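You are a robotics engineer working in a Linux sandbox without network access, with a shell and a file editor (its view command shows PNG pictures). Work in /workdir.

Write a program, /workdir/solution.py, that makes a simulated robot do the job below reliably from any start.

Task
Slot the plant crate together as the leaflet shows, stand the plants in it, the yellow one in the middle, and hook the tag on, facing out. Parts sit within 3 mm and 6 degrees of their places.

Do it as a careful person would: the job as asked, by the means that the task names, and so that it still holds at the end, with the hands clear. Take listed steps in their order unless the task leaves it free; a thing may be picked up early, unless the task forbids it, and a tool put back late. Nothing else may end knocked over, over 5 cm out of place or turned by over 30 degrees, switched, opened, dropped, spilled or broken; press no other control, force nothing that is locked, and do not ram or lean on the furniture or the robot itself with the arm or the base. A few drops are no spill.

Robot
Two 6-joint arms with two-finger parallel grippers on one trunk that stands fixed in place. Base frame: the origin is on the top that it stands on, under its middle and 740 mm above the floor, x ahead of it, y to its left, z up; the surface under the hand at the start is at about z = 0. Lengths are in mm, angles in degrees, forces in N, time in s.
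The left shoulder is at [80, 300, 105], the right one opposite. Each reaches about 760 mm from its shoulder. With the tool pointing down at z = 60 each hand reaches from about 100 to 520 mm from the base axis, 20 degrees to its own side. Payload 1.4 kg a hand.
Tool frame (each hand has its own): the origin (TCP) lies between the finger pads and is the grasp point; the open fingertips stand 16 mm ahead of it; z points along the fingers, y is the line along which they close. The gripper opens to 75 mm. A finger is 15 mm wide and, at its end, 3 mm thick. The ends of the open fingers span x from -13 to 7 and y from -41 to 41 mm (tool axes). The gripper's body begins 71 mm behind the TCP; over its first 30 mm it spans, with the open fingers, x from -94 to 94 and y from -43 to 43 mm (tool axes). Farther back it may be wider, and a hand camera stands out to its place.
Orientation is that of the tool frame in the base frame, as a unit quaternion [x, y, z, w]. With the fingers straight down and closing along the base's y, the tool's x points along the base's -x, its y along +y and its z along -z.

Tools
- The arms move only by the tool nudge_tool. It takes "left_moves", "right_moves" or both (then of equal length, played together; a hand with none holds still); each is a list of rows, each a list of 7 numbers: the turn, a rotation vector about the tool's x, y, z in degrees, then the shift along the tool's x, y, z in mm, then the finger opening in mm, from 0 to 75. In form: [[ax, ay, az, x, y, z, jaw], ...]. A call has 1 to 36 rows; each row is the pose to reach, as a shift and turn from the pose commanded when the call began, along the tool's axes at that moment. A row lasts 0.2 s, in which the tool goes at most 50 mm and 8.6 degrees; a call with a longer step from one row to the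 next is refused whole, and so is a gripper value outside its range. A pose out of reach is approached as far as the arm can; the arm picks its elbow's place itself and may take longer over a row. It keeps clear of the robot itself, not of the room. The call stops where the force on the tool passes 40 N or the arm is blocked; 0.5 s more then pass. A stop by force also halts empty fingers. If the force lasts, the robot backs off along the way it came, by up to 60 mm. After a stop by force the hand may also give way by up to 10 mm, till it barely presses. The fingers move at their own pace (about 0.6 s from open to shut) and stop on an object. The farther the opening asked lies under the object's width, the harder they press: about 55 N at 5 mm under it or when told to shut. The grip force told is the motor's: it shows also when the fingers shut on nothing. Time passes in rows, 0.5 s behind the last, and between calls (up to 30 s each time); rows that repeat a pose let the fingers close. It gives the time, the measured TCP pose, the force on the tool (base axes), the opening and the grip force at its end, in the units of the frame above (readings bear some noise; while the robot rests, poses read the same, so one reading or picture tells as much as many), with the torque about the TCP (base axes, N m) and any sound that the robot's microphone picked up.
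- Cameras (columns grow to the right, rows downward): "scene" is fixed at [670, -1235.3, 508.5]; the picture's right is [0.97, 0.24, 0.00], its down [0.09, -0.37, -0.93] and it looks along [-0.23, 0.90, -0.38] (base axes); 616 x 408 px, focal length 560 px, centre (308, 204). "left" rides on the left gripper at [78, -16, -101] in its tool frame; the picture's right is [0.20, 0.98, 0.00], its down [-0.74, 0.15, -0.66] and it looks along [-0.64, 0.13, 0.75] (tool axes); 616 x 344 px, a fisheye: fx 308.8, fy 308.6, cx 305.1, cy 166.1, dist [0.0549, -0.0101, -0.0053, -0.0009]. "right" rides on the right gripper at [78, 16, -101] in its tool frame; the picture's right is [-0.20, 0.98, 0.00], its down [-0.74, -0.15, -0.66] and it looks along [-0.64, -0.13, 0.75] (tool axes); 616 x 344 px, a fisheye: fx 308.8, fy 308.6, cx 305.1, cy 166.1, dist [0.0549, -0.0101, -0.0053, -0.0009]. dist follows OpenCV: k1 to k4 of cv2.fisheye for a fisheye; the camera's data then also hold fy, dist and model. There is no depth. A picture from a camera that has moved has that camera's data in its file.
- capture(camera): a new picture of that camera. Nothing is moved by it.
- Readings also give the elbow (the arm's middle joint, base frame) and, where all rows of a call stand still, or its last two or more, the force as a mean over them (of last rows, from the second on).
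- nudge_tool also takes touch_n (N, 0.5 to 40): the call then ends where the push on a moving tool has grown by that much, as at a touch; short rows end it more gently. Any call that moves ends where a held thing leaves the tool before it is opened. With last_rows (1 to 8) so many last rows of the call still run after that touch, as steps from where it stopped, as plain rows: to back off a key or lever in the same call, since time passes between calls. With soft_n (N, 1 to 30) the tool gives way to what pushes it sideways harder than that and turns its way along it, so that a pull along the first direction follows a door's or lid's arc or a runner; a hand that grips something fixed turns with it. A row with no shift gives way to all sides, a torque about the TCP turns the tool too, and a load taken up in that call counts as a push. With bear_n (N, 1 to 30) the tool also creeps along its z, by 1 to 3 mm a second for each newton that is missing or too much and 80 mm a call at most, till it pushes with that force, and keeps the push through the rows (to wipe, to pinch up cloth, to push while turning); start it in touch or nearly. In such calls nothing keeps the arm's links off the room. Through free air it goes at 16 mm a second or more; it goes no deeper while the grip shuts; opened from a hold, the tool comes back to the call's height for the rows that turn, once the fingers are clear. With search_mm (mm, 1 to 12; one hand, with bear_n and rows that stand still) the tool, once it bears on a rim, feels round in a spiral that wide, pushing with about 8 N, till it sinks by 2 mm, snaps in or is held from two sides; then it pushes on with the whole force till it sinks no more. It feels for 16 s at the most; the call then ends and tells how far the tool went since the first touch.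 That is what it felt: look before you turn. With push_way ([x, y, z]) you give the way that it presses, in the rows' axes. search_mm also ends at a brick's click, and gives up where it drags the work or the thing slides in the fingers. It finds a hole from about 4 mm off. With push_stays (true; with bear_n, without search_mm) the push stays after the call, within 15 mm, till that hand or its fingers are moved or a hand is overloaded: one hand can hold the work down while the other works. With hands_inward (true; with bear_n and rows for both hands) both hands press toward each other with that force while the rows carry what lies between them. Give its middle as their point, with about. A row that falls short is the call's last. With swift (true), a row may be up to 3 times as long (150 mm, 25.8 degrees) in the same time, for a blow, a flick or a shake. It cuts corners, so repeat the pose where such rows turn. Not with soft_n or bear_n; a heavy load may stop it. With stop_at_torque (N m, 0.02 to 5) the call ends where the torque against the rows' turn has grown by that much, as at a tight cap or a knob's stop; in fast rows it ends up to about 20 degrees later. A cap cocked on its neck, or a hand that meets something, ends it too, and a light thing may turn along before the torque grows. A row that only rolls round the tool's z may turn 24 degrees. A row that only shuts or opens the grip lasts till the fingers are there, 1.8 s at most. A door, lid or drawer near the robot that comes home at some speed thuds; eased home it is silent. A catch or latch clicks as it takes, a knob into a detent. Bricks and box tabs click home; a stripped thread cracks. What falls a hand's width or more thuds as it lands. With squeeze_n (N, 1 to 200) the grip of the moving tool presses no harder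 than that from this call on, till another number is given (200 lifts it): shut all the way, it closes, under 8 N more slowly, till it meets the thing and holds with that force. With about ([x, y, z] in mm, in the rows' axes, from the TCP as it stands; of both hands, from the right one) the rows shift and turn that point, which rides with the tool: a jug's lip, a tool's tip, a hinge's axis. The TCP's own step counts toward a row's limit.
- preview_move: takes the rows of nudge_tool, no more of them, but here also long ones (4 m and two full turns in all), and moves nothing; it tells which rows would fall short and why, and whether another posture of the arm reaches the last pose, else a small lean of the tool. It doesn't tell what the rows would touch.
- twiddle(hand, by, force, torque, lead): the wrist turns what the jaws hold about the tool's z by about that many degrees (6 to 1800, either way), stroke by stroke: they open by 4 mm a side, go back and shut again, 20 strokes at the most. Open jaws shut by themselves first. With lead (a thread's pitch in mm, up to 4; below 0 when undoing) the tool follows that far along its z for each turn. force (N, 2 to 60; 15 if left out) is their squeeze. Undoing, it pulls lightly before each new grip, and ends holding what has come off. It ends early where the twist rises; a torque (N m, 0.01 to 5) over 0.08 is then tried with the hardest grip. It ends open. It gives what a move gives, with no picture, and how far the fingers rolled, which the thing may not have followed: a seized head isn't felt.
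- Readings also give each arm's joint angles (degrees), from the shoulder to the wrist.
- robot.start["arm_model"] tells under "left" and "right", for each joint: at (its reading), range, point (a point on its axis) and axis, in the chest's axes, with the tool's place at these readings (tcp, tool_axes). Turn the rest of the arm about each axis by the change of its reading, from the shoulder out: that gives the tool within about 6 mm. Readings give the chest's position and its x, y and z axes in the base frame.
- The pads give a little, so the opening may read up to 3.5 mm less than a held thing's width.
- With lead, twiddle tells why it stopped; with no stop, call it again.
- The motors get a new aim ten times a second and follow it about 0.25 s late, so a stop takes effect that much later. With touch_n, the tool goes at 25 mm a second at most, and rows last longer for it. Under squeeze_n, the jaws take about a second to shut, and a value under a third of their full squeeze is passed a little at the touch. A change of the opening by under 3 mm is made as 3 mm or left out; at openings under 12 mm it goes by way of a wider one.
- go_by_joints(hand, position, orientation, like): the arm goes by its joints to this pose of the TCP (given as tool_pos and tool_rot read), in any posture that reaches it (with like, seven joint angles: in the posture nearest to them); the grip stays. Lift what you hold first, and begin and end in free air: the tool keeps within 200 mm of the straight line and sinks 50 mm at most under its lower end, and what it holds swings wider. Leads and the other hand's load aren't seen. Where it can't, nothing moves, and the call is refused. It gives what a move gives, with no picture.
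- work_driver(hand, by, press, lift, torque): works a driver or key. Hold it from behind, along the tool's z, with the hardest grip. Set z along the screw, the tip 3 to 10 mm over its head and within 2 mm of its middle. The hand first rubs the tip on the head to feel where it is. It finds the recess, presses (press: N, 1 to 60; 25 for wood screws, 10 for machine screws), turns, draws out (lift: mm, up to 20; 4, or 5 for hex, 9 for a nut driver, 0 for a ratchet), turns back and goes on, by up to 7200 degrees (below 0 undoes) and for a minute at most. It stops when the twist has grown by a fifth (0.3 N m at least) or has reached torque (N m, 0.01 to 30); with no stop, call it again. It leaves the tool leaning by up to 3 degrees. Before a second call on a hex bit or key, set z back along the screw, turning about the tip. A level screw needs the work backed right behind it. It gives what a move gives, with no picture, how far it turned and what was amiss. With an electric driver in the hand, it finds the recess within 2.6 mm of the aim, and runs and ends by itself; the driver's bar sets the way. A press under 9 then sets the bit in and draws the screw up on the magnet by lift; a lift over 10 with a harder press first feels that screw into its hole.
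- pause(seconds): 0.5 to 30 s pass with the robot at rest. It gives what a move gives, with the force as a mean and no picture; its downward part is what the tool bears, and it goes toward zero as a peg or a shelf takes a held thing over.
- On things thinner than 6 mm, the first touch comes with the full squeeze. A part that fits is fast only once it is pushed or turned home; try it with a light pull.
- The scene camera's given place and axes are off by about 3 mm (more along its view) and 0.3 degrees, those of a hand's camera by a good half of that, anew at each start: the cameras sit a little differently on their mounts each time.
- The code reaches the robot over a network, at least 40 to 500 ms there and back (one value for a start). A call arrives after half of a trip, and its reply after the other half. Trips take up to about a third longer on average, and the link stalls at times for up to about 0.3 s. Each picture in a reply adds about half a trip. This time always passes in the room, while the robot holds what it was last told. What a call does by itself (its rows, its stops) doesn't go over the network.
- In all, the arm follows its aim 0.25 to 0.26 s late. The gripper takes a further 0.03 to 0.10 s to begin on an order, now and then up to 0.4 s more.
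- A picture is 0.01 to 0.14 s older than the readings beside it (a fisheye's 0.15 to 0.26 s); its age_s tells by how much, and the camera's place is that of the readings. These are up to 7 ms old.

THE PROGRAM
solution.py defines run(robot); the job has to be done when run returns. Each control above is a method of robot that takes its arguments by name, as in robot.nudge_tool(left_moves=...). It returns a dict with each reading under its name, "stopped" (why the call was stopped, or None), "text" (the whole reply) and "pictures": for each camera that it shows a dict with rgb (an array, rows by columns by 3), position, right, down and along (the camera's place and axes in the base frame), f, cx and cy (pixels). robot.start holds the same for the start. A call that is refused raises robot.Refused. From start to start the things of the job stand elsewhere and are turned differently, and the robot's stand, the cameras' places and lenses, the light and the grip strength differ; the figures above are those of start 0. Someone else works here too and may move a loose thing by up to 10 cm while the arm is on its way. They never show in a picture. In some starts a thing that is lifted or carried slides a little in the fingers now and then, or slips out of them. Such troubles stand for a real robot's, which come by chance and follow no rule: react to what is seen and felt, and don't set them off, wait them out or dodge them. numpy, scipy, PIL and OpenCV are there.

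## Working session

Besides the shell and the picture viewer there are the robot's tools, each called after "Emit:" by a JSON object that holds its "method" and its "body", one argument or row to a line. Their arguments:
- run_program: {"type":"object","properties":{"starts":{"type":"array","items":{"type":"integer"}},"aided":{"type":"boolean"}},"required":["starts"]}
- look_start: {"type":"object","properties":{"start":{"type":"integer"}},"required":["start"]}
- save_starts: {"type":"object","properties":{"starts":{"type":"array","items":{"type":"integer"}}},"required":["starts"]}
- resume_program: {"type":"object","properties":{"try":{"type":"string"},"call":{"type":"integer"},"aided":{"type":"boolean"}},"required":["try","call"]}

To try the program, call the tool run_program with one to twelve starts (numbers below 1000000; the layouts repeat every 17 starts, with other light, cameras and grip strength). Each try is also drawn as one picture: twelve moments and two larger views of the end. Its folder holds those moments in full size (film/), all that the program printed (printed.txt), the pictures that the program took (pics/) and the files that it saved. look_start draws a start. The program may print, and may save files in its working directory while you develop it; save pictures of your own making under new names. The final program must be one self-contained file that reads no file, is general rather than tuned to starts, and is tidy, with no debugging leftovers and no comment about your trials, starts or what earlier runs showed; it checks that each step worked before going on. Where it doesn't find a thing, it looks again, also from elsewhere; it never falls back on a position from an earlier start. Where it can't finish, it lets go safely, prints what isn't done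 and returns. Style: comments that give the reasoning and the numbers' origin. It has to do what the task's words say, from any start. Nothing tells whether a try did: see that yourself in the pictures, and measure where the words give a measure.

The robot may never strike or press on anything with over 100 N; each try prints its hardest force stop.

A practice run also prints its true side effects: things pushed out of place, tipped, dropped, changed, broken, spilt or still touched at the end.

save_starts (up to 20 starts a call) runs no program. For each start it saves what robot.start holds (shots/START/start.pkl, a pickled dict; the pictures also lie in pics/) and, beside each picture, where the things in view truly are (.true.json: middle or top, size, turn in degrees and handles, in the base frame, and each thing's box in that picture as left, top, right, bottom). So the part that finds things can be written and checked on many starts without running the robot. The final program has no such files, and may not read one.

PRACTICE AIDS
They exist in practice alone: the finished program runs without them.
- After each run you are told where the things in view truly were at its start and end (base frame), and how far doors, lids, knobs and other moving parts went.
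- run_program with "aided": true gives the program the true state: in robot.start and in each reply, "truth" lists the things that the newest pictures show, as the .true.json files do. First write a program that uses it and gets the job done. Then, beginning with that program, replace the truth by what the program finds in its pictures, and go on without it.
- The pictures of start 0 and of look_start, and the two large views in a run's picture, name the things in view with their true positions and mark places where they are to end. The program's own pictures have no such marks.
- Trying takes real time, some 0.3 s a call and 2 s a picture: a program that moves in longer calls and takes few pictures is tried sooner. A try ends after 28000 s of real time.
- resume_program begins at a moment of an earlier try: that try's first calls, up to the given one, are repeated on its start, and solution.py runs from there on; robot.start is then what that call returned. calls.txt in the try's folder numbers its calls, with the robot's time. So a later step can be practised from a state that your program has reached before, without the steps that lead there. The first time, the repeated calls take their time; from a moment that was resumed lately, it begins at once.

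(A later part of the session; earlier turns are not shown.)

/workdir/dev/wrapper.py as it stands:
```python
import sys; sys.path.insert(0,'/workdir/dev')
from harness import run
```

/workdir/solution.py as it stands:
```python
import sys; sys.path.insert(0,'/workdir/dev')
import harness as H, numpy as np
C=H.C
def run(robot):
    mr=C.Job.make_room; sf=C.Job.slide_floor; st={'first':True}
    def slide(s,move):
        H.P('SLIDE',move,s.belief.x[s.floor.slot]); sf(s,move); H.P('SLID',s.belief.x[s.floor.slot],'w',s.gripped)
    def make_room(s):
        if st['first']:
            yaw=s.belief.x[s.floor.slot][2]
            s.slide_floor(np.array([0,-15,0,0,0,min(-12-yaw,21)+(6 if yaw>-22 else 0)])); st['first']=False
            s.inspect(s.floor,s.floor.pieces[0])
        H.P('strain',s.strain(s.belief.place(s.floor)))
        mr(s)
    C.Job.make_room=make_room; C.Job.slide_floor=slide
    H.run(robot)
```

Emit:
{"method": "run_program", "body": {
  "starts": [2,3,6]
}}

```text
start 2: the program ran to its end; ended at 905 s after 484 calls; force stops 0; side effects: none; picture: runs/046_start2/film.png
truly, at the start (base frame, mm): crate floor middle [374.0, -328.0, 10.0], turned -28.0 degrees; grooved corner post middle [93.0, -64.0, 44.0], turned -51.0 degrees; grooved corner post middle [126.0, -105.0, 44.0], turned 39.0 degrees; grooved corner post middle [159.0, -145.0, 44.0], turned 39.0 degrees; grooved corner post middle [192.0, -185.0, 44.0], turned -51.0 degrees; long slat middle [321.0, 20.0, 33.0], turned -51.0 degrees; long slat middle [274.0, -18.0, 33.0], turned -51.0 degrees; end slat middle [176.0, -23.0, 33.0], turned -51.0 degrees; end slat middle [249.0, -113.0, 33.0], turned -51.0 degrees; pink dwarf dianthus middle [607.0,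 -462.0, 54.0], turned 58.0 degrees; yellow dwarf dianthus middle [719.0, -509.0, 54.0], turned 128.0 degrees; pink dwarf dianthus middle [702.0, -404.0, 54.0], turned -162.0 degrees; chalk tag middle [610.0, -570.0, 34.0], turned -32.0 degrees; crate timber board middle [228.0, -55.0, 10.0], turned -51.0 degrees; crate plant board middle [663.0, -485.0, 24.0], turned -32.0 degrees; plant crate leaflet middle [666.0, -63.0, 133.0], turned -46.0 degrees
truly, at the end (base frame, mm): crate floor middle [370.0, -344.0, 10.0], turned -32.0 degrees; grooved corner post middle [489.0, -366.0, 44.0], turned 148.0 degrees; grooved corner post middle [441.0, -442.0, 44.0], turned 56.0 degrees; grooved corner post middle [252.0, -322.0, 44.0], turned -30.0 degrees; grooved corner post middle [300.0, -246.0, 44.0], turned -122.0 degrees; long slat middle [346.0, -384.0, 45.0], turned 148.0 degrees; long slat middle [396.0, -303.0, 45.0], turned 148.0 degrees; end slat middle [468.0, -405.0, 45.0], turned -122.0 degrees; end slat middle [274.0, -282.0, 45.0], turned 57.0 degrees; pink dwarf dianthus middle [315.0, -311.0, 54.0], turned 130.0 degrees; yellow dwarf dianthus middle [369.0, -344.0, 54.0], turned -62.0 degrees; pink dwarf dianthus middle [424.0, -381.0, 54.0], turned -134.0 degrees; chalk tag middle [346.0, -383.0, 56.0], turned -32.0 degrees; crate timber board middle [228.0, -56.0, 10.0], turned -51.0 degrees; crate plant board middle [664.0, -483.0, 24.0], turned -32.0 degrees
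Trying again: a part has slipped
Trying again: the yellow plant is not where it was
The crate is built, planted and tagged.

start 3: the program ran to its end; ended at 849 s after 446 calls; force stops 0; side effects: none; picture: runs/046_start3/film.png
truly, at the start (base frame, mm): crate floor middle [451.0, -292.0, 10.0], turned -34.0 degrees; grooved corner post middle [96.0, -86.0, 44.0], turned -48.0 degrees; grooved corner post middle [130.0, -125.0, 44.0], turned 42.0 degrees; grooved corner post middle [165.0, -164.0, 44.0], turned 42.0 degrees; grooved corner post middle [200.0, -203.0, 44.0], turned -48.0 degrees; long slat middle [320.0, 8.0, 33.0], turned -48.0 degrees; long slat middle [275.0, -32.0, 33.0], turned -48.0 degrees; end slat middle [176.0, -41.0, 33.0], turned -48.0 degrees; end slat middle [253.0, -128.0, 33.0], turned -48.0 degrees; pink dwarf dianthus middle [596.0, -471.0, 54.0], turned 49.0 degrees; yellow dwarf dianthus middle [700.0, -534.0, 54.0], turned 119.0 degrees; pink dwarf dianthus middle [699.0, -428.0, 54.0], turned -171.0 degrees; chalk tag middle [583.0, -579.0, 34.0], turned -41.0 degrees; crate timber board middle [230.0, -71.0, 10.0], turned -48.0 degrees; plant crate leaflet middle [677.0, -95.0, 133.0], turned -40.0 degrees; crate plant board middle [648.0, -503.0, 24.0], turned -41.0 degrees
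truly, at the end (base frame, mm): crate floor middle [442.0, -306.0, 10.0], turned -27.0 degrees; grooved corner post middle [563.0, -317.0, 44.0], turned 153.0 degrees; grooved corner post middle [364.0, -214.0, 44.0], turned -118.0 degrees; grooved corner post middle [521.0, -398.0, 44.0], turned 63.0 degrees; grooved corner post middle [322.0, -295.0, 44.0], turned -27.0 degrees; long slat middle [421.0, -348.0, 45.0], turned 153.0 degrees; long slat middle [464.0, -263.0, 45.0], turned 153.0 degrees; end slat middle [545.0, -357.0, 45.0], turned -118.0 degrees; end slat middle [340.0, -254.0, 45.0], turned 62.0 degrees; pink dwarf dianthus middle [383.0, -276.0, 54.0], turned 127.0 degrees; yellow dwarf dianthus middle [441.0, -306.0, 54.0], turned -163.0 degrees; pink dwarf dianthus middle [500.0, -335.0, 54.0], turned -157.0 degrees; chalk tag middle [421.0, -347.0, 56.0], turned -27.0 degrees; crate timber board middle [230.0, -71.0, 10.0], turned -48.0 degrees; crate plant board middle [649.0, -502.0, 24.0], turned -41.0 degrees
The crate is built, planted and tagged.

start 6: the program ran to its end; ended at 839 s after 503 calls; force stops 0; side effects: none; picture: runs/046_start6/film.png
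truly, at the start (base frame, mm): crate floor middle [422.0, -243.0, 10.0], turned -17.0 degrees; grooved corner post middle [81.0, -81.0, 44.0], turned -42.0 degrees; grooved corner post middle [119.0, -116.0, 44.0], turned 48.0 degrees; grooved corner post middle [158.0, -151.0, 44.0], turned 48.0 degrees; grooved corner post middle [196.0, -186.0, 44.0], turned -42.0 degrees; long slat middle [293.0, 37.0, 33.0], turned -42.0 degrees; long slat middle [253.0, -8.0, 33.0], turned -42.0 degrees; end slat middle [156.0, -28.0, 33.0], turned -42.0 degrees; end slat middle [242.0, -106.0, 33.0], turned -42.0 degrees; pink dwarf dianthus middle [594.0, -504.0, 54.0], turned 71.0 degrees; yellow dwarf dianthus middle [714.0, -525.0, 54.0], turned 141.0 degrees; pink dwarf dianthus middle [674.0, -427.0, 54.0], turned -149.0 degrees; chalk tag middle [621.0, -609.0, 34.0], turned -19.0 degrees; crate timber board middle [212.0, -52.0, 10.0], turned -42.0 degrees; plant crate leaflet middle [643.0, -57.0, 133.0], turned -48.0 degrees
truly, at the end (base frame, mm): crate floor middle [349.0, -318.0, 10.0], turned -27.0 degrees; grooved corner post middle [469.0, -328.0, 44.0], turned 153.0 degrees; grooved corner post middle [429.0, -408.0, 44.0], turned 63.0 degrees; grooved corner post middle [269.0, -228.0, 44.0], turned -117.0 degrees; grooved corner post middle [229.0, -308.0, 44.0], turned -26.0 degrees; long slat middle [328.0, -360.0, 45.0], turned 153.0 degrees; long slat middle [370.0, -275.0, 45.0], turned 154.0 degrees; end slat middle [451.0, -369.0, 45.0], turned -116.0 degrees; end slat middle [246.0, -267.0, 45.0], turned 64.0 degrees; pink dwarf dianthus middle [289.0, -289.0, 54.0], turned 150.0 degrees; yellow dwarf dianthus middle [349.0, -317.0, 54.0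], turned 100.0 degrees; pink dwarf dianthus middle [408.0, -348.0, 54.0], turned -115.0 degrees; chalk tag middle [330.0, -359.0, 56.0], turned -27.0 degrees; crate timber board middle [212.0, -52.0, 10.0], turned -42.0 degrees; crate plant board middle [654.0, -514.0, 24.0], turned -19.0 degrees; plant crate leaflet middle [643.0, -57.0, 133.0], turned -48.0 degrees
Trying again: the crate floor is not where it was
The crate is built, planted and tagged.
```

```bash
cd /workdir && cp dev/wrapper.py solution.py; for s in 2 3 6; do echo == $s; grep -n "SLID\|strain\|SAY\|FIND\|locate\|STAGE" runs/046_start$s/detail.txt | cut -c1-170; done; awk '/SLIDE/{f=1} f{print; n++} n>28{exit}' runs/046_start6/detail.txt | cut -c1-160
```

```text
== 2
1:[38] locate timber board True [228.  -62.8 -51.2] 0.0 off [ 0.  -0.1 -0.1  0.   0.9 -1. ]
2:[38] locate crate floor True [ 370.8 -333.1  -28.6] 0.0 off [ 0.  -0.1 -0.1  0.   0.9 -1. ]
3:[38] locate plant board True [ 659.8 -489.   -31.8] 0.0 off [ 0.  -0.1 -0.1  0.   0.9 -1. ]
4:[38] locate pink plant True [ 598.3 -465.7   -0. ] 8.0 off [ 0.  -0.1 -0.1  0.   0.9 -1. ]
5:[38] locate yellow plant True [ 704.1 -509.3   -0. ] 8.0 off [ 0.  -0.1 -0.1  0.   0.9 -1. ]
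6:[38] locate other pink plant True [ 689.8 -406.3   -0. ] 8.0 off [ 0.  -0.1 -0.1  0.   0.9 -1. ]
7:[38] SLIDE [  0.  -15.    0.    0.    0.   16.6] [ 370.8 -333.1  -28.6]
11:[52] SLID [ 366.5 -345.   -13.2] w 36.5
13:[55] strain inf
14:[55] SLIDE [  0.   0.   0.  -0.  -0. -21.] [ 367.6 -344.3  -13.4]
18:[69] SLID [ 371.4 -347.   -33.1] w 36.5
355:[386] SAY Trying again: a part has slipped
356:[387] SAY Trying again: the yellow plant is not where it was
357:[387] FIND yellow plant
359:[393] locate yellow plant False [ 266.  -344.2    0. ] 0.0 off [-0.1  0.4 -0.6 -0.6  1.3 -0.8]
360:[393] locate_lying True [ 175.1 -468.2    0. ] 28.19329983724475 [  0.    0.    0.   33.4  84.6 -29.9]
369:[407] STAGE
455:[483] SAY The crate is built, planted and tagged.
== 3
1:[38] locate timber board True [236.7 -78.2 -48.8] 0.0 off [ 0.  -0.5 -0.3 -1.1  1.4  0.1]
2:[38] locate crate floor True [ 455.7 -298.8  -34.4] 0.0 off [ 0.  -0.5 -0.3 -1.1  1.4  0.1]
3:[38] locate plant board True [ 651.1 -509.8  -40.6] 0.0 off [ 0.  -0.5 -0.3 -1.1  1.4  0.1]
4:[38] locate pink plant True [ 600.2 -477.6   -0. ] 8.0 off [ 0.  -0.5 -0.3 -1.1  1.4  0.1]
5:[38] locate yellow plant True [ 700.7 -535.4    0. ] 8.0 off [ 0.  -0.5 -0.3 -1.1  1.4  0.1]
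6:[38] locate other pink plant True [ 700.8 -432.7    0. ] 8.0 off [ 0.  -0.5 -0.3 -1.1  1.4  0.1]
7:[38] SLIDE [  0 -15   0   0   0  21] [ 455.7 -298.8  -34.4]
11:[52] SLID [ 446.2 -309.1  -14.8] w 36.4
13:[55] strain inf
14:[55] SLIDE [  0.   0.   0.  -0.  -0. -14.] [ 446.4 -308.3  -15.2]
18:[69] SLID [ 448.9 -309.7  -27.8] w 36.3
443:[445] SAY The crate is built, planted and tagged.
== 6
1:[45] locate timber board True [216.5 -36.1 -41.7] 0.0 off [-0.   2.8 -0.8 -2.5 -0.9  3.6]
2:[45] locate crate floor True [ 432.1 -225.8  -16.6] 0.0 off [-0.   2.8 -0.8 -2.5 -0.9  3.6]
3:[45] locate plant board True [ 649.2 -482.9  -19.8] 0.0 off [-0.   2.8 -0.8 -2.5 -0.9  3.6]
4:[45] locate pink plant True [ 592.3 -490.5    0. ] 8.0 off [-0.   2.8 -0.8 -2.5 -0.9  3.6]
5:[45] locate yellow plant True [ 718.4 -506.8    0. ] 8.0 off [-0.   2.8 -0.8 -2.5 -0.9  3.6]
6:[45] locate other pink plant True [ 666.9 -408.7    0. ] 8.0 off [-0.   2.8 -0.8 -2.5 -0.9  3.6]
7:[45] SLIDE [  0.  -15.    0.    0.    0.   10.6] [ 432.1 -225.8  -16.6]
11:[52] SAY Trying again: the crate floor is not where it was
12:[54] FIND crate floor
14:[61] locate crate floor True [ 365.1 -302.9  -14.4] 0.0 off [ 0.3  1.8 -2.2 -0.9 -1.1  3.5]
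15:[61] SLIDE [  0.  -15.    0.    0.    0.    8.4] [ 365.1 -302.9  -14.4]
19:[75] SLID [ 357.  -315.4   -6.8] w 36.0
21:[78] strain inf
22:[78] SLIDE [  0.   0.   0.  -0.  -0. -21.] [ 357.4 -311.8   -7. ]
26:[92] SLID [ 359.6 -312.6  -26.8] w 36.0
380:[428] STAGE
465:[502] SAY The crate is built, planted and tagged.
[45] SLIDE [  0.  -15.    0.    0.    0.   10.6] [ 432.1 -225.8  -16.6]
[47]   see crate floor n251 0.98 d5 [ 436.6 -231.3  -16.2] off [ 0.3  2.1 -2.3 -1.  -0.9  3.5] 
[49]   see crate floor n210 0.98 d2 [ 435.7 -232.7  -16.3] off [ 0.3  1.8 -2.2 -0.9 -1.1  3.5] 
[52]   see crate floor n172 0.15 d1 [ 435.7 -232.7  -16.3] off [ 0.3  1.8 -2.2 -0.9 -1.1  3.5] FAIL False
[52] SAY Trying again: the crate floor is not where it was
[54] FIND crate floor
[57]   see crate floor n274 0.09 d1 [ 435.7 -232.7  -16.3] off [ 0.3  1.8 -2.2 -0.9 -1.1  3.5] FAIL False
[61] locate crate floor True [ 365.1 -302.9  -14.4] 0.0 off [ 0.3  1.8 -2.2 -0.9 -1.1  3.5]
[61] SLIDE [  0.  -15.    0.    0.    0.    8.4] [ 365.1 -302.9  -14.4]
[63]   see crate floor n259 0.96 d0 [ 365.5 -302.7  -14.3] off [ 0.3  1.8 -2.1 -0.9 -0.9  3.5] 
[65]   see crate floor n211 0.98 d1 [ 363.6 -303.3  -14.4] off [ 0.3  1.5 -1.5 -1.1 -1.1  3.6] 
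[68]   see crate floor n172 0.95 d1 [ 364.  -303.2  -14.4] off [ 0.3  1.4 -1.4 -1.4 -1.2  3.6] 
[75] SLID [ 357.  -315.4   -6.8] w 36.0
[78]   see crate floor n253 0.98 d1 [ 357.4 -311.8   -7. ] off [ 0.2  1.3 -1.4 -1.3 -1.   3.7] 
[78] strain inf
[78] SLIDE [  0.   0.   0.  -0.  -0. -21.] [ 357.4 -311.8   -7. ]
[80]   see crate floor n256 0.97 d0 [ 357.5 -311.8   -7.1] off [ 0.2  1.3 -1.4 -1.3 -1.   3.7] 
[82]   see crate floor n213 0.98 d2 [ 356.1 -312.2   -7.3] off [ 0.3  1.3 -1.1 -1.3 -1.   3.9] 
[85]   see crate floor n168 0.95 d0 [ 356.2 -312.1   -7.3] off [ 0.3  1.1 -1.1 -1.3 -1.1  3.9] 
[92] SLID [ 359.6 -312.6  -26.8] w 36.0
[92] TAKE post timber board [  78. -110.] heading 0 tilt 15 t 146.4 cpu 82
[95]   see timber board n316 0.95 d4 [218.7 -42.8 -41.5] off [ 0.5  1.1 -0.7 -1.5 -0.1  4. ] 
[98]   see timber board n309 0.95 d1 [219.  -43.4 -41.6] off [ 0.5  1.  -0.6 -1.5  0.   3.9] 
[103]   held n65 0.83 d1 [-0.7  0.   1.8  0.   0.3 -0. ] mount [-1.4 -0.1 -1.9] w 23.4 
[103]  miss [ 0.3 -0.5 -1.8  0.  -0.1 -0.3] w 23.4
[106]   held n71 0.86 d0 [-0.7  0.   1.9  0.   0.1 -0. ] mount [-1.4 -0.1 -1.9] w 23.4 
[106]   see crate floor n103 0.95 d0 [ 359.4 -313.5  -26.4] off [ 0.6  1.  -0.8 -1.5 -0.3  4.1] 
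[106] INSERT post [-112.  -45.] turn 0
[108]   held n75 0.85 d0 [-0.7  0.   1.9  0.   0.1 -0. ] mount [-1.4 -0.1 -1.9] w 23.4 
```

View /workdir/runs/046_start6/film.png

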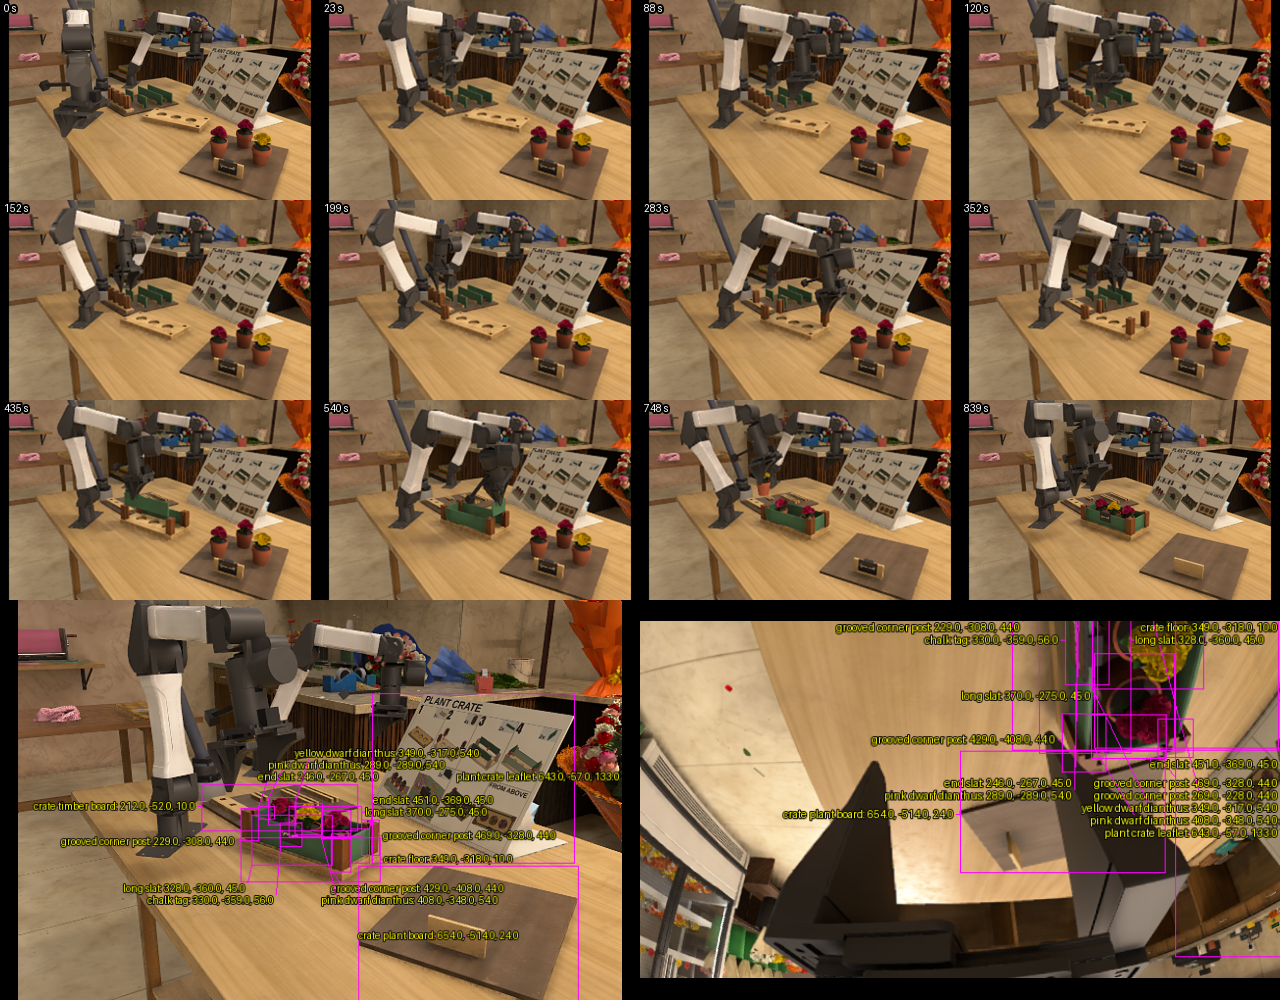

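Emit:
{"method": "run_program", "body": {
  "starts": [75,76,77,78,79,80,81,82,83]
}}

```text
start 75: the program ran to its end; ended at 757 s after 417 calls; force stops 0; side effects: none; picture: runs/047_start75/film.png
truly, at the start (base frame, mm): crate floor middle [465.0, -273.0, 10.0], turned -54.0 degrees; grooved corner post middle [109.0, -107.0, 44.0], turned -44.0 degrees; grooved corner post middle [147.0, -143.0, 44.0], turned 46.0 degrees; grooved corner post middle [184.0, -179.0, 44.0], turned 46.0 degrees; grooved corner post middle [222.0, -215.0, 44.0], turned -44.0 degrees; long slat middle [324.0, 6.0, 33.0], turned -44.0 degrees; long slat middle [283.0, -38.0, 33.0], turned -44.0 degrees; end slat middle [186.0, -55.0, 33.0], turned -44.0 degrees; end slat middle [269.0, -136.0, 33.0], turned -44.0 degrees; pink dwarf dianthus middle [620.0, -456.0, 54.0], turned 56.0 degrees; yellow dwarf dianthus middle [731.0, -506.0, 54.0], turned 126.0 degrees; pink dwarf dianthus middle [717.0, -400.0, 54.0], turned -164.0 degrees; chalk tag middle [620.0, -564.0, 34.0], turned -34.0 degrees; crate timber board middle [241.0, -81.0, 10.0], turned -44.0 degrees; plant crate leaflet middle [585.0, -13.0, 133.0], turned -50.0 degrees; crate plant board middle [675.0, -481.0, 24.0], turned -34.0 degrees
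truly, at the end (base frame, mm): crate floor middle [465.0, -273.0, 10.0], turned -54.0 degrees; grooved corner post middle [568.0, -336.0, 44.0], turned 125.0 degrees; grooved corner post middle [437.0, -156.0, 44.0], turned -144.0 degrees; grooved corner post middle [495.0, -390.0, 44.0], turned 36.0 degrees; grooved corner post middle [363.0, -208.0, 44.0], turned -54.0 degrees; long slat middle [504.0, -244.0, 45.0], turned 126.0 degrees; long slat middle [427.0, -299.0, 45.0], turned 126.0 degrees; end slat middle [399.0, -179.0, 45.0], turned -145.0 degrees; end slat middle [533.0, -365.0, 45.0], turned 37.0 degrees; pink dwarf dianthus middle [425.0, -220.0, 54.0], turned 122.0 degrees; yellow dwarf dianthus middle [465.0, -274.0, 54.0], turned 178.0 degrees; pink dwarf dianthus middle [504.0, -325.0, 54.0], turned -172.0 degrees; chalk tag middle [428.0, -300.0, 56.0], turned -54.0 degrees; plant crate leaflet middle [585.0, -13.0, 133.0], turned -50.0 degrees; crate timber board middle [242.0, -81.0, 10.0], turned -44.0 degrees; crate plant board middle [676.0, -480.0, 24.0], turned -34.0 degrees
The crate is built, planted and tagged.

start 76: the program ran to its end; ended at 838 s after 430 calls; force stops 0; side effects: none; picture: runs/047_start76/film.png
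truly, at the start (base frame, mm): crate floor middle [401.0, -331.0, 10.0], turned -51.0 degrees; grooved corner post middle [93.0, -103.0, 44.0], turned -37.0 degrees; grooved corner post middle [134.0, -134.0, 44.0], turned 53.0 degrees; grooved corner post middle [176.0, -166.0, 44.0], turned 53.0 degrees; grooved corner post middle [217.0, -197.0, 44.0], turned -37.0 degrees; long slat middle [293.0, 34.0, 33.0], turned -37.0 degrees; long slat middle [257.0, -14.0, 33.0], turned -37.0 degrees; end slat middle [163.0, -43.0, 33.0], turned -37.0 degrees; end slat middle [255.0, -113.0, 33.0], turned -37.0 degrees; pink dwarf dianthus middle [607.0, -461.0, 54.0], turned 33.0 degrees; yellow dwarf dianthus middle [690.0, -550.0, 54.0], turned 103.0 degrees; pink dwarf dianthus middle [718.0, -448.0, 54.0], turned 173.0 degrees; chalk tag middle [565.0, -561.0, 34.0], turned -57.0 degrees; crate timber board middle [221.0, -62.0, 10.0], turned -37.0 degrees; plant crate leaflet middle [654.0, -73.0, 133.0], turned -44.0 degrees; crate plant board middle [648.0, -506.0, 24.0], turned -57.0 degrees
truly, at the end (base frame, mm): crate floor middle [401.0, -331.0, 10.0], turned -51.0 degrees; grooved corner post middle [506.0, -389.0, 44.0], turned 129.0 degrees; grooved corner post middle [365.0, -215.0, 44.0], turned -140.0 degrees; grooved corner post middle [437.0, -446.0, 44.0], turned 39.0 degrees; grooved corner post middle [296.0, -273.0, 44.0], turned -48.0 degrees; long slat middle [366.0, -361.0, 45.0], turned 129.0 degrees; long slat middle [437.0, -300.0, 45.0], turned 129.0 degrees; end slat middle [330.0, -242.0, 45.0], turned -141.0 degrees; end slat middle [473.0, -420.0, 45.0], turned 41.0 degrees; pink dwarf dianthus middle [359.0, -280.0, 54.0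], turned 89.0 degrees; yellow dwarf dianthus middle [402.0, -332.0, 54.0], turned 163.0 degrees; pink dwarf dianthus middle [441.0, -382.0, 54.0], turned -169.0 degrees; chalk tag middle [366.0, -361.0, 56.0], turned -51.0 degrees; crate timber board middle [221.0, -62.0, 10.0], turned -37.0 degrees; crate plant board middle [648.0, -506.0, 24.0], turned -57.0 degrees
Trying again: a part has slipped
Trying again: the other pink plant is not where it was
The crate is built, planted and tagged.

start 77: the program ran to its end; ended at 763 s after 424 calls; force stops 0; side effects: none; picture: runs/047_start77/film.png
truly, at the start (base frame, mm): crate floor middle [405.0, -281.0, 10.0], turned -36.0 degrees; grooved corner post middle [82.0, -78.0, 44.0], turned -51.0 degrees; grooved corner post middle [115.0, -118.0, 44.0], turned 39.0 degrees; grooved corner post middle [148.0, -158.0, 44.0], turned 39.0 degrees; grooved corner post middle [181.0, -199.0, 44.0], turned -51.0 degrees; long slat middle [310.0, 8.0, 33.0], turned -51.0 degrees; long slat middle [263.0, -31.0, 33.0], turned -51.0 degrees; end slat middle [164.0, -36.0, 33.0], turned -51.0 degrees; end slat middle [238.0, -126.0, 33.0], turned -51.0 degrees; pink dwarf dianthus middle [611.0, -458.0, 54.0], turned 61.0 degrees; yellow dwarf dianthus middle [725.0, -500.0, 54.0], turned 131.0 degrees; pink dwarf dianthus middle [703.0, -396.0, 54.0], turned -159.0 degrees; chalk tag middle [619.0, -566.0, 34.0], turned -29.0 degrees; crate timber board middle [217.0, -69.0, 10.0], turned -51.0 degrees; crate plant board middle [668.0, -479.0, 24.0], turned -29.0 degrees; plant crate leaflet middle [670.0, -59.0, 133.0], turned -46.0 degrees
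truly, at the end (base frame, mm): crate floor middle [405.0, -281.0, 10.0], turned -36.0 degrees; grooved corner post middle [522.0, -311.0, 44.0], turned 141.0 degrees; grooved corner post middle [469.0, -383.0, 44.0], turned 54.0 degrees; grooved corner post middle [288.0, -251.0, 44.0], turned -35.0 degrees; grooved corner post middle [341.0, -179.0, 44.0], turned -126.0 degrees; long slat middle [378.0, -319.0, 45.0], turned 144.0 degrees; long slat middle [432.0, -242.0, 45.0], turned 144.0 degrees; end slat middle [496.0, -349.0, 45.0], turned -126.0 degrees; end slat middle [312.0, -214.0, 45.0], turned 52.0 degrees; pink dwarf dianthus middle [351.0, -244.0, 54.0], turned 146.0 degrees; yellow dwarf dianthus middle [405.0, -281.0, 54.0], turned -144.0 degrees; pink dwarf dianthus middle [456.0, -321.0, 54.0], turned -120.0 degrees; chalk tag middle [377.0, -318.0, 56.0], turned -36.0 degrees; crate timber board middle [217.0, -69.0, 10.0], turned -51.0 degrees; crate plant board middle [668.0, -479.0, 24.0], turned -29.0 degrees
The crate is built, planted and tagged.

start 78: the program ran to its end; ended at 755 s after 420 calls; force stops 0; side effects: none; picture: runs/047_start78/film.png
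truly, at the start (base frame, mm): crate floor middle [416.0, -321.0, 10.0], turned -48.0 degrees; grooved corner post middle [87.0, -78.0, 44.0], turned -51.0 degrees; grooved corner post middle [119.0, -119.0, 44.0], turned 39.0 degrees; grooved corner post middle [152.0, -160.0, 44.0], turned 39.0 degrees; grooved corner post middle [184.0, -200.0, 44.0], turned -51.0 degrees; long slat middle [315.0, 4.0, 33.0], turned -51.0 degrees; long slat middle [268.0, -33.0, 33.0], turned -51.0 degrees; end slat middle [170.0, -38.0, 33.0], turned -51.0 degrees; end slat middle [242.0, -129.0, 33.0], turned -51.0 degrees; pink dwarf dianthus middle [619.0, -459.0, 54.0], turned 44.0 degrees; yellow dwarf dianthus middle [717.0, -531.0, 54.0], turned 114.0 degrees; pink dwarf dianthus middle [726.0, -425.0, 54.0], turned -176.0 degrees; chalk tag middle [596.0, -564.0, 34.0], turned -46.0 degrees; crate timber board middle [221.0, -71.0, 10.0], turned -51.0 degrees; plant crate leaflet middle [616.0, -27.0, 133.0], turned -48.0 degrees; crate plant board middle [668.0, -495.0, 24.0], turned -46.0 degrees
truly, at the end (base frame, mm): crate floor middle [416.0, -321.0, 10.0], turned -48.0 degrees; grooved corner post middle [525.0, -373.0, 44.0], turned 132.0 degrees; grooved corner post middle [459.0, -434.0, 44.0], turned 42.0 degrees; grooved corner post middle [374.0, -208.0, 44.0], turned -138.0 degrees; grooved corner post middle [308.0, -268.0, 44.0], turned -47.0 degrees; long slat middle [382.0, -353.0, 45.0], turned 132.0 degrees; long slat middle [452.0, -288.0, 45.0], turned 132.0 degrees; end slat middle [494.0, -405.0, 45.0], turned -137.0 degrees; end slat middle [339.0, -236.0, 45.0], turned 42.0 degrees; pink dwarf dianthus middle [373.0, -272.0, 54.0],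 turned 86.0 degrees; yellow dwarf dianthus middle [415.0, -321.0, 54.0], turned 171.0 degrees; pink dwarf dianthus middle [461.0, -369.0, 54.0], turned -133.0 degrees; chalk tag middle [381.0, -351.0, 56.0], turned -48.0 degrees; plant crate leaflet middle [616.0, -27.0, 133.0], turned -48.0 degrees; crate timber board middle [221.0, -71.0, 10.0], turned -51.0 degrees; crate plant board middle [668.0, -495.0, 24.0], turned -46.0 degrees
The crate is built, planted and tagged.

start 79: the program ran to its end; ended at 732 s after 396 calls; force stops 0; side effects: none; picture: runs/047_start79/film.png
truly, at the start (base frame, mm): crate floor middle [375.0, -339.0, 10.0], turned -54.0 degrees; grooved corner post middle [100.0, -90.0, 44.0], turned -48.0 degrees; grooved corner post middle [135.0, -129.0, 44.0], turned 42.0 degrees; grooved corner post middle [169.0, -168.0, 44.0], turned 42.0 degrees; grooved corner post middle [204.0, -207.0, 44.0], turned -48.0 degrees; long slat middle [324.0, 5.0, 33.0], turned -48.0 degrees; long slat middle [279.0, -35.0, 33.0], turned -48.0 degrees; end slat middle [180.0, -45.0, 33.0], turned -48.0 degrees; end slat middle [258.0, -132.0, 33.0], turned -48.0 degrees; pink dwarf dianthus middle [622.0, -436.0, 54.0], turned 35.0 degrees; yellow dwarf dianthus middle [707.0, -524.0, 54.0], turned 105.0 degrees; pink dwarf dianthus middle [733.0, -421.0, 54.0], turned 175.0 degrees; chalk tag middle [582.0, -537.0, 34.0], turned -55.0 degrees; plant crate leaflet middle [594.0, -8.0, 133.0], turned -49.0 degrees; crate timber board middle [234.0, -75.0, 10.0], turned -48.0 degrees
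truly, at the end (base frame, mm): crate floor middle [375.0, -339.0, 10.0], turned -54.0 degrees; grooved corner post middle [477.0, -403.0, 44.0], turned 125.0 degrees; grooved corner post middle [272.0, -275.0, 44.0], turned -54.0 degrees; grooved corner post middle [345.0, -222.0, 44.0], turned -144.0 degrees; grooved corner post middle [404.0, -456.0, 44.0], turned 36.0 degrees; long slat middle [336.0, -367.0, 45.0], turned 126.0 degrees; long slat middle [413.0, -310.0, 45.0], turned 126.0 degrees; end slat middle [307.0, -247.0, 45.0], turned -144.0 degrees; end slat middle [442.0, -431.0, 45.0], turned 36.0 degrees; pink dwarf dianthus middle [336.0, -287.0, 54.0], turned 130.0 degrees; yellow dwarf dianthus middle [374.0, -338.0, 54.0], turned 170.0 degrees; pink dwarf dianthus middle [415.0, -393.0, 54.0], turned -165.0 degrees; chalk tag middle [336.0, -365.0, 56.0], turned -54.0 degrees; plant crate leaflet middle [594.0, -8.0, 133.0], turned -49.0 degrees; crate timber board middle [234.0, -75.0, 10.0], turned -48.0 degrees; crate plant board middle [664.0, -480.0, 24.0], turned -55.0 degrees
The crate is built, planted and tagged.

start 80: the program ran to its end; ended at 734 s after 402 calls; force stops 0; side effects: none; picture: runs/047_start80/film.png
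truly, at the start (base frame, mm): crate floor middle [384.0, -322.0, 10.0], turned -62.0 degrees; grooved corner post middle [81.0, -77.0, 44.0], turned -51.0 degrees; grooved corner post middle [114.0, -118.0, 44.0], turned 39.0 degrees; grooved corner post middle [146.0, -158.0, 44.0], turned 39.0 degrees; grooved corner post middle [179.0, -199.0, 44.0], turned -51.0 degrees; long slat middle [310.0, 6.0, 33.0], turned -51.0 degrees; long slat middle [263.0, -32.0, 33.0], turned -51.0 degrees; end slat middle [164.0, -36.0, 33.0], turned -51.0 degrees; end slat middle [237.0, -127.0, 33.0], turned -51.0 degrees; pink dwarf dianthus middle [608.0, -453.0, 54.0], turned 52.0 degrees; yellow dwarf dianthus middle [714.0, -511.0, 54.0], turned 122.0 degrees; pink dwarf dianthus middle [709.0, -405.0, 54.0], turned -168.0 degrees; chalk tag middle [599.0, -560.0, 34.0], turned -38.0 degrees; crate timber board middle [216.0, -69.0, 10.0], turned -51.0 degrees; plant crate leaflet middle [584.0, -16.0, 133.0], turned -44.0 degrees; crate plant board middle [661.0, -482.0, 24.0], turned -38.0 degrees
truly, at the end (base frame, mm): crate floor middle [384.0, -322.0, 10.0], turned -62.0 degrees; grooved corner post middle [477.0, -399.0, 44.0], turned 118.0 degrees; grooved corner post middle [370.0, -202.0, 44.0], turned -151.0 degrees; grooved corner post middle [291.0, -245.0, 44.0], turned -61.0 degrees; grooved corner post middle [398.0, -441.0, 44.0], turned 28.0 degrees; long slat middle [343.0, -343.0, 45.0], turned 119.0 degrees; long slat middle [426.0, -299.0, 45.0], turned 119.0 degrees; end slat middle [328.0, -221.0, 45.0], turned -152.0 degrees; end slat middle [439.0, -422.0, 45.0], turned -151.0 degrees; pink dwarf dianthus middle [352.0, -265.0, 54.0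], turned 155.0 degrees; yellow dwarf dianthus middle [384.0, -322.0, 54.0], turned 165.0 degrees; pink dwarf dianthus middle [415.0, -379.0, 54.0], turned -154.0 degrees; chalk tag middle [343.0, -343.0, 56.0], turned -61.0 degrees; plant crate leaflet middle [584.0, -16.0, 133.0], turned -44.0 degrees; crate timber board middle [216.0, -70.0, 10.0], turned -51.0 degrees; crate plant board middle [661.0, -481.0, 24.0], turned -38.0 degrees
The crate is built, planted and tagged.

start 81: the program ran to its end; ended at 853 s after 419 calls; force stops 0; side effects: none; picture: runs/047_start81/film.png
truly, at the start (base frame, mm): crate floor middle [407.0, -230.0, 10.0], turned -45.0 degrees; grooved corner post middle [119.0, -37.0, 44.0], turned -45.0 degrees; grooved corner post middle [155.0, -74.0, 44.0], turned 45.0 degrees; grooved corner post middle [192.0, -111.0, 44.0], turned 45.0 degrees; grooved corner post middle [229.0, -147.0, 44.0], turned -45.0 degrees; long slat middle [336.0, 70.0, 33.0], turned -45.0 degrees; long slat middle [294.0, 28.0, 33.0], turned -45.0 degrees; end slat middle [196.0, 12.0, 33.0], turned -45.0 degrees; end slat middle [278.0, -70.0, 33.0], turned -45.0 degrees; pink dwarf dianthus middle [600.0, -382.0, 54.0], turned 30.0 degrees; yellow dwarf dianthus middle [677.0, -476.0, 54.0], turned 100.0 degrees; pink dwarf dianthus middle [711.0, -375.0, 54.0], turned 170.0 degrees; chalk tag middle [552.0, -479.0, 34.0], turned -60.0 degrees; plant crate leaflet middle [558.0, 86.0, 133.0], turned -38.0 degrees; crate plant board middle [638.0, -429.0, 24.0], turned -60.0 degrees; crate timber board middle [252.0, -14.0, 10.0], turned -45.0 degrees
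truly, at the end (base frame, mm): crate floor middle [407.0, -230.0, 10.0], turned -45.0 degrees; grooved corner post middle [518.0, -277.0, 44.0], turned 135.0 degrees; grooved corner post middle [296.0, -183.0, 44.0], turned -45.0 degrees; grooved corner post middle [359.0, -119.0, 44.0], turned -134.0 degrees; grooved corner post middle [454.0, -341.0, 44.0], turned 45.0 degrees; long slat middle [374.0, -264.0, 45.0], turned 135.0 degrees; long slat middle [439.0, -196.0, 45.0], turned 135.0 degrees; end slat middle [487.0, -311.0, 45.0], turned -134.0 degrees; end slat middle [325.0, -149.0, 45.0], turned 45.0 degrees; pink dwarf dianthus middle [359.0, -184.0, 54.0], turned 90.0 degrees; yellow dwarf dianthus middle [408.0, -231.0, 54.0], turned -154.0 degrees; pink dwarf dianthus middle [455.0, -277.0, 54.0], turned -174.0 degrees; chalk tag middle [374.0, -263.0, 56.0], turned -45.0 degrees; plant crate leaflet middle [558.0, 86.0, 133.0], turned -38.0 degrees; crate timber board middle [252.0, -14.0, 10.0], turned -45.0 degrees; crate plant board middle [638.0, -429.0, 24.0], turned -60.0 degrees
The crate is built, planted and tagged.

start 82: the program ran to its end; ended at 756 s after 417 calls; force stops 0; side effects: none; picture: runs/047_start82/film.png
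truly, at the start (base frame, mm): crate floor middle [438.0, -296.0, 10.0], turned -62.0 degrees; grooved corner post middle [95.0, -104.0, 44.0], turned -45.0 degrees; grooved corner post middle [131.0, -141.0, 44.0], turned 45.0 degrees; grooved corner post middle [167.0, -178.0, 44.0], turned 45.0 degrees; grooved corner post middle [204.0, -215.0, 44.0], turned -45.0 degrees; long slat middle [313.0, 2.0, 33.0], turned -45.0 degrees; long slat middle [270.0, -40.0, 33.0], turned -45.0 degrees; end slat middle [173.0, -55.0, 33.0], turned -45.0 degrees; end slat middle [254.0, -138.0, 33.0], turned -45.0 degrees; pink dwarf dianthus middle [604.0, -481.0, 54.0], turned 42.0 degrees; yellow dwarf dianthus middle [700.0, -557.0, 54.0], turned 112.0 degrees; pink dwarf dianthus middle [712.0, -451.0, 54.0], turned -178.0 degrees; chalk tag middle [578.0, -586.0, 34.0], turned -48.0 degrees; crate timber board middle [228.0, -82.0, 10.0], turned -45.0 degrees; plant crate leaflet middle [651.0, -47.0, 133.0], turned -43.0 degrees; crate plant board middle [652.0, -519.0, 24.0], turned -48.0 degrees
truly, at the end (base frame, mm): crate floor middle [438.0, -296.0, 10.0], turned -62.0 degrees; grooved corner post middle [530.0, -373.0, 44.0], turned 118.0 degrees; grooved corner post middle [425.0, -176.0, 44.0], turned -152.0 degrees; grooved corner post middle [346.0, -218.0, 44.0], turned -62.0 degrees; grooved corner post middle [451.0, -415.0, 44.0], turned 28.0 degrees; long slat middle [397.0, -318.0, 45.0], turned 118.0 degrees; long slat middle [480.0, -273.0, 45.0], turned 118.0 degrees; end slat middle [384.0, -195.0, 45.0], turned -152.0 degrees; end slat middle [492.0, -396.0, 45.0], turned 28.0 degrees; pink dwarf dianthus middle [408.0, -238.0, 54.0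], turned 100.0 degrees; yellow dwarf dianthus middle [438.0, -297.0, 54.0], turned 171.0 degrees; pink dwarf dianthus middle [467.0, -353.0, 54.0], turned -179.0 degrees; chalk tag middle [396.0, -315.0, 56.0], turned -61.0 degrees; crate timber board middle [227.0, -83.0, 10.0], turned -46.0 degrees; crate plant board middle [652.0, -519.0, 24.0], turned -48.0 degrees; plant crate leaflet middle [651.0, -47.0, 133.0], turned -43.0 degrees
The crate is built, planted and tagged.

start 83: the program ran to its end; ended at 1033 s after 463 calls; force stops 0; side effects: none; picture: runs/047_start83/film.png
truly, at the start (base frame, mm): crate floor middle [418.0, -333.0, 10.0], turned -47.0 degrees; grooved corner post middle [98.0, -63.0, 44.0], turned -54.0 degrees; grooved corner post middle [128.0, -105.0, 44.0], turned 36.0 degrees; grooved corner post middle [159.0, -147.0, 44.0], turned 36.0 degrees; grooved corner post middle [189.0, -189.0, 44.0], turned -54.0 degrees; long slat middle [330.0, 9.0, 33.0], turned -54.0 degrees; long slat middle [281.0, -26.0, 33.0], turned -54.0 degrees; end slat middle [182.0, -26.0, 33.0], turned -54.0 degrees; end slat middle [250.0, -120.0, 33.0], turned -54.0 degrees; pink dwarf dianthus middle [635.0, -435.0, 54.0], turned 37.0 degrees; yellow dwarf dianthus middle [723.0, -519.0, 54.0], turned 107.0 degrees; pink dwarf dianthus middle [745.0, -415.0, 54.0], turned 177.0 degrees; chalk tag middle [599.0, -537.0, 34.0], turned -53.0 degrees; crate timber board middle [233.0, -61.0, 10.0], turned -54.0 degrees; plant crate leaflet middle [663.0, -58.0, 133.0], turned -43.0 degrees
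truly, at the end (base frame, mm): crate floor middle [418.0, -333.0, 10.0], turned -47.0 degrees; grooved corner post middle [309.0, -283.0, 44.0], turned -47.0 degrees; grooved corner post middle [463.0, -445.0, 44.0], turned 43.0 degrees; grooved corner post middle [374.0, -221.0, 44.0], turned -136.0 degrees; grooved corner post middle [528.0, -383.0, 44.0], turned 133.0 degrees; long slat middle [385.0, -366.0, 45.0], turned 133.0 degrees; long slat middle [453.0, -299.0, 45.0], turned 133.0 degrees; end slat middle [340.0, -250.0, 45.0], turned -136.0 degrees; end slat middle [497.0, -415.0, 45.0], turned -136.0 degrees; pink dwarf dianthus middle [372.0, -285.0, 54.0], turned 78.0 degrees; yellow dwarf dianthus middle [417.0, -333.0, 54.0], turned 167.0 degrees; pink dwarf dianthus middle [462.0, -381.0, 54.0], turned -155.0 degrees; chalk tag middle [384.0, -363.0, 56.0], turned -47.0 degrees; crate timber board middle [234.0, -60.0, 10.0], turned -54.0 degrees; crate plant board middle [678.0, -477.0, 24.0], turned -53.0 degrees; plant crate leaflet middle [663.0, -58.0, 133.0], turned -43.0 degrees
The crate is built, planted and tagged.
```

```bash
cd /workdir; cat solution.py; for d in runs/045_* runs/046_* runs/047_*; do echo "$d $(awk '/INSERT tag/{f=1} f&&/ ERR/{e=$3 $4 $5 $6} f&&/refit tag/{printf " | %s %s %s %s %s", $4,$5,$7,$8,$9} END{print " last", e}' $d/detail.txt)"; done | cut -c1-170; awk '/TAKE tag/{f=1} f' runs/047_start82/detail.txt | cut -c1-150 | head -48
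```

```text
import sys; sys.path.insert(0,'/workdir/dev')
from harness import run
runs/045_start66  | n67 0.90 [ -0.9 -46.1 | n89 0.95 [ -1.3 -46.4 last [0.67,0.06,-0.18,-0.7]
runs/045_start67  | n76 0.93 [ 1.9 -46. | n112 0.91 [ 1.7 -46. last [1.28,0.08,-0.06,0.64]
runs/045_start68  | n65 0.83 [ 0.6 -45.4 | n111 0.88 [ 0.9 -45.9 last [0.12,-0.02,-0.18,-0.06]
runs/045_start69  | n66 0.82 [ 1.2 -45.1 | n119 0.85 [ 0.9 -45.8 last [1.17,-0.21,-0.47,0.89]
runs/045_start70  | n67 0.93 [ 0.3 -46.9 | n65 0.93 [ 0.3 -47. last [2.58,-0.36,0.25,0.3]
runs/045_start71  | n62 0.88 [ 0.7 -45.7 | n90 0.94 [ 1. -45.7 last [1.11,0.4,-0.41,0.45]
runs/045_start72  | n63 0.84 [ 0.6 -46.5 | n124 0.85 [ -0. -46.6 last [0.43,0.05,0.35,-0.11]
runs/045_start73  | n71 0.88 [ -0.4 -47.1 | n125 0.90 [ -0.8 -47.2 last [0.56,0.36,0.05,-0.33]
runs/045_start74  | n67 0.93 [ -0.2 -45.9 | n104 0.95 [ -0.6 -46. last [0.89,-0.2,-0.1,-0.36]
runs/046_start2  | n68 0.88 [ 1.4 -47. | n78 0.94 [ 1.2 -46.8 last [2.45,1.24,-0.1,0.06]
runs/046_start3  | n67 0.89 [ 0.8 -46.5 | n85 0.89 [ 0.8 -46.4 last [1.07,0.16,-0.37,0.17]
runs/046_start6  | n66 0.83 [ 0.9 -45.4 | n87 0.95 [ 1.6 -45.9 last [2.94,0.05,-0.13,-0.08]
runs/047_start75  | n65 0.91 [ 0. -45.3 | n114 0.87 [ 0.4 -45.3 last [0.9,-0.19,0.04,0.01]
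runs/047_start76  | n68 0.88 [ 0.9 -45.8 | n109 0.84 [ 1.6 -46. last [2.07,0.08,-0.0,-0.36]
runs/047_start77  | n72 0.90 [ 0.7 -45.6 | n97 0.91 [ -0.3 -45.5 last [0.61,0.42,-0.01,-1.28]
runs/047_start78  | n61 0.92 [ -0.3 -46. | n111 0.89 [ -0.6 -45.2 last [0.77,-0.01,-0.11,-0.33]
runs/047_start79  | n71 0.88 [ -0.5 -46.5 | n106 0.90 [ -0.9 -46.7 last [1.04,-0.16,-0.29,-0.31]
runs/047_start80  | n66 0.89 [ -0.1 -46.1 | n124 0.84 [ -1.2 -45.9 last [0.8,0.18,-0.18,-0.38]
runs/047_start81  | n71 0.93 [ -0.2 -46.3 | n116 0.90 [ -0.4 -46.7 last [0.67,0.18,-0.11,-0.64]
runs/047_start82  | n71 0.93 [ -1.3 -45.8 | n126 0.86 [ -1.7 -45.4 last [-0.39,-0.26,0.51,-0.12]
runs/047_start83  | n74 0.90 [ 0. -45.8 | n109 0.73 [ -0.9 -46.3 last [0.64,0.22,0.04,-0.29]
[382] TAKE tag plant board [   0.5 -100.1] heading -1 tilt 42 t 691.2 cpu 182
[384]   see plant board n177 0.96 d3 [ 657.9 -510.4  -47.5] off [ 0.1 -0.3  0.4 -1.1 -2.1  0.6] 
[386]   see plant board n208 0.95 d0 [ 657.9 -510.5  -47.4] off [ 0.2 -0.3  0.5 -1.  -2.1  0.6] 
[389]   see plant board n220 0.82 d1 [ 658.  -510.8  -47.4] off [ 0.2 -0.3  0.6 -1.1 -2.2  0.6] 
[394]   held n94 0.87 d3 [ 1.6 -0.1  0.5  0.1  0.5 -0. ] mount [ 1.3 -0.2  1.4] w 13.1 
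[394]  miss [-0.7  0.7 -2.2 -0.1 -0.3 -0.1] w 13.1
[397]   held n87 0.84 d0 [ 1.7 -0.1  0.4  0.   0.3 -0. ] mount [ 1.3 -0.2  1.4] w 13.1 
[397]   see crate floor n727 0.87 d2 [ 440.4 -290.3  -61.1] off [ 0.2 -0.2  0.  -1.1 -1.2  0.5] 
[397] INSERT tag [  0.  -47.5] turn 0
[399]   held n94 0.88 d0 [ 1.9 -0.1  0.3  0.   0.2 -0. ] mount [ 1.3 -0.1  1.3] w 13.1 
[399]   see crate floor n254 0.93 d1 [ 440.3 -290.   -61.2] off [ 0.2 -0.3  0.4 -1.  -1.2  0.4] 
[399]  ERR [0.36, -3.53, 0.29, 52.69] F [-1.2, -1.5, 0.9]
[401]   held n84 0.89 d0 [ 1.8 -0.1  0.3  0.   0.6 -0. ] mount [ 1.3 -0.1  1.4] w 13.1 
[401]   see crate floor n184 0.87 d0 [ 440.3 -290.   -61.2] off [ 0.2 -0.3  0.4 -1.  -1.2  0.5] 
[401]  ERR [0.54, 4.29, 0.14, 41.41] F [-0.4, -0.4, 0.5]
[401]   lag [ 2.  3.  2. -3.  3.  4.]
[403]   held n92 0.84 d0 [ 1.8 -0.2  0.4  0.   0.6 -0. ] mount [ 1.3 -0.1  1.4] w 13.1 
[403]   see crate floor n155 0.87 d0 [ 440.4 -289.9  -61.2] off [ 0.2 -0.3  0.5 -1.  -1.2  0.4] 
[403]  ERR [-0.75, 0.31, 0.28, 33.84] F [0.7, -0.8, 1.0]
[403]   lag [ 0.  4.  0. -1.  3.  4.]
[405]   held n71 0.87 d0 [ 1.7 -0.2  0.5  0.   0.6  0. ] mount [ 1.3 -0.1  1.4] w 13.1 
[405]   see crate floor n114 0.86 d0 [ 440.5 -289.9  -61.3] off [ 0.2 -0.4  0.5 -1.  -1.3  0.5] 
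[405]  ERR [-0.83, -0.54, 0.27, 25.26] F [-0.6, 0.7, 1.1]
[407]   held n56 0.92 d0 [ 1.7 -0.2  0.6  0.   0.4 -0. ] mount [ 1.3 -0.1  1.4] w 13.1 
[407]   see crate floor n182 0.92 d0 [ 440.4 -289.8  -61.3] off [ 0.2 -0.3  0.5 -1.1 -1.2  0.5] 
[407]  ERR [-0.29, -0.21, 0.34, 5.72] F [0.5, 0.7, 1.3]
[409]   held n54 0.88 d0 [ 1.7 -0.2  0.5  0.   0.5  0. ] mount [ 1.3 -0.1  1.4] w 13.1 
[409]   see crate floor n164 0.88 d0 [ 440.4 -290.   -61.3] off [ 0.2 -0.3  0.5 -1.  -1.3  0.4] 
[409]  ERR [-0.39, -0.26, 0.51, -0.12] F [0.2, 1.3, 2.7]
[409] HOME
[413]   see crate floor n268 0.91 d1 [ 440.4 -290.   -61.2] off [ 0.2 -0.3  0.5 -1.  -1.2  0.5] 
[413]   refit tag n71 0.93 d0 [ -1.3 -45.8  69.7  -0.5  -0.1   0.5] 
[416]   see crate floor n904 0.87 d1 [ 440.  -290.3  -61.3] off [ 0.2 -0.4  0.3 -1.  -1.6  0.4] 
[416]   refit post n73 0.88 d0 [ 113.1   45.8   20.     0.     0.  -179.5] 
[416]   refit post n156 0.89 d0 [113.4 -44.5  20.1  -0.2  -0.1  89.9] 
[416]   refit post n71 0.88 d0 [-112.5   45.9   20.    -0.1   -0.1  -90. ] 
[416]   refit post n9 0.00 d0 [-112.2  -44.1   20.     0.     0.    -0.8] FAIL None
[416]   refit long slat n66 0.85 d0 [ 0.4 48.1 20.1  0.8 -0.  -0. ] 
[416]   refit long slat n75 0.92 d0 [  1.  -46.3  20.    0.5   0.1   0.1] 
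[416]   refit end slat n4 0.00 d0 [113.5   1.3  20.    0.    0.   90.2] FAIL None
[416]   refit end slat n21 0.81 d0 [-114.3    0.7   19.9   -0.    -0.    89.7] 
[416]   refit plant n64 0.84 d5 [-65.1  -1.1   9.   -0.6   1.4 120. ] 
[416]   refit plant n41 0.76 d0 [65.5 -0.4  8.1 -0.2  0.1 60. ] 
[416]   refit plant n57 0.84 d0 [ 1.4  0.2  8.1 -0.1 -0.1 90. ] 
[416]   refit tag n126 0.86 d0 [ -1.7 -45.4  69.9  -0.3   0.1   0.7] 
[416] SAY The crate is built, planted and tagged.
[417] end t 756.2 cpu 197
```

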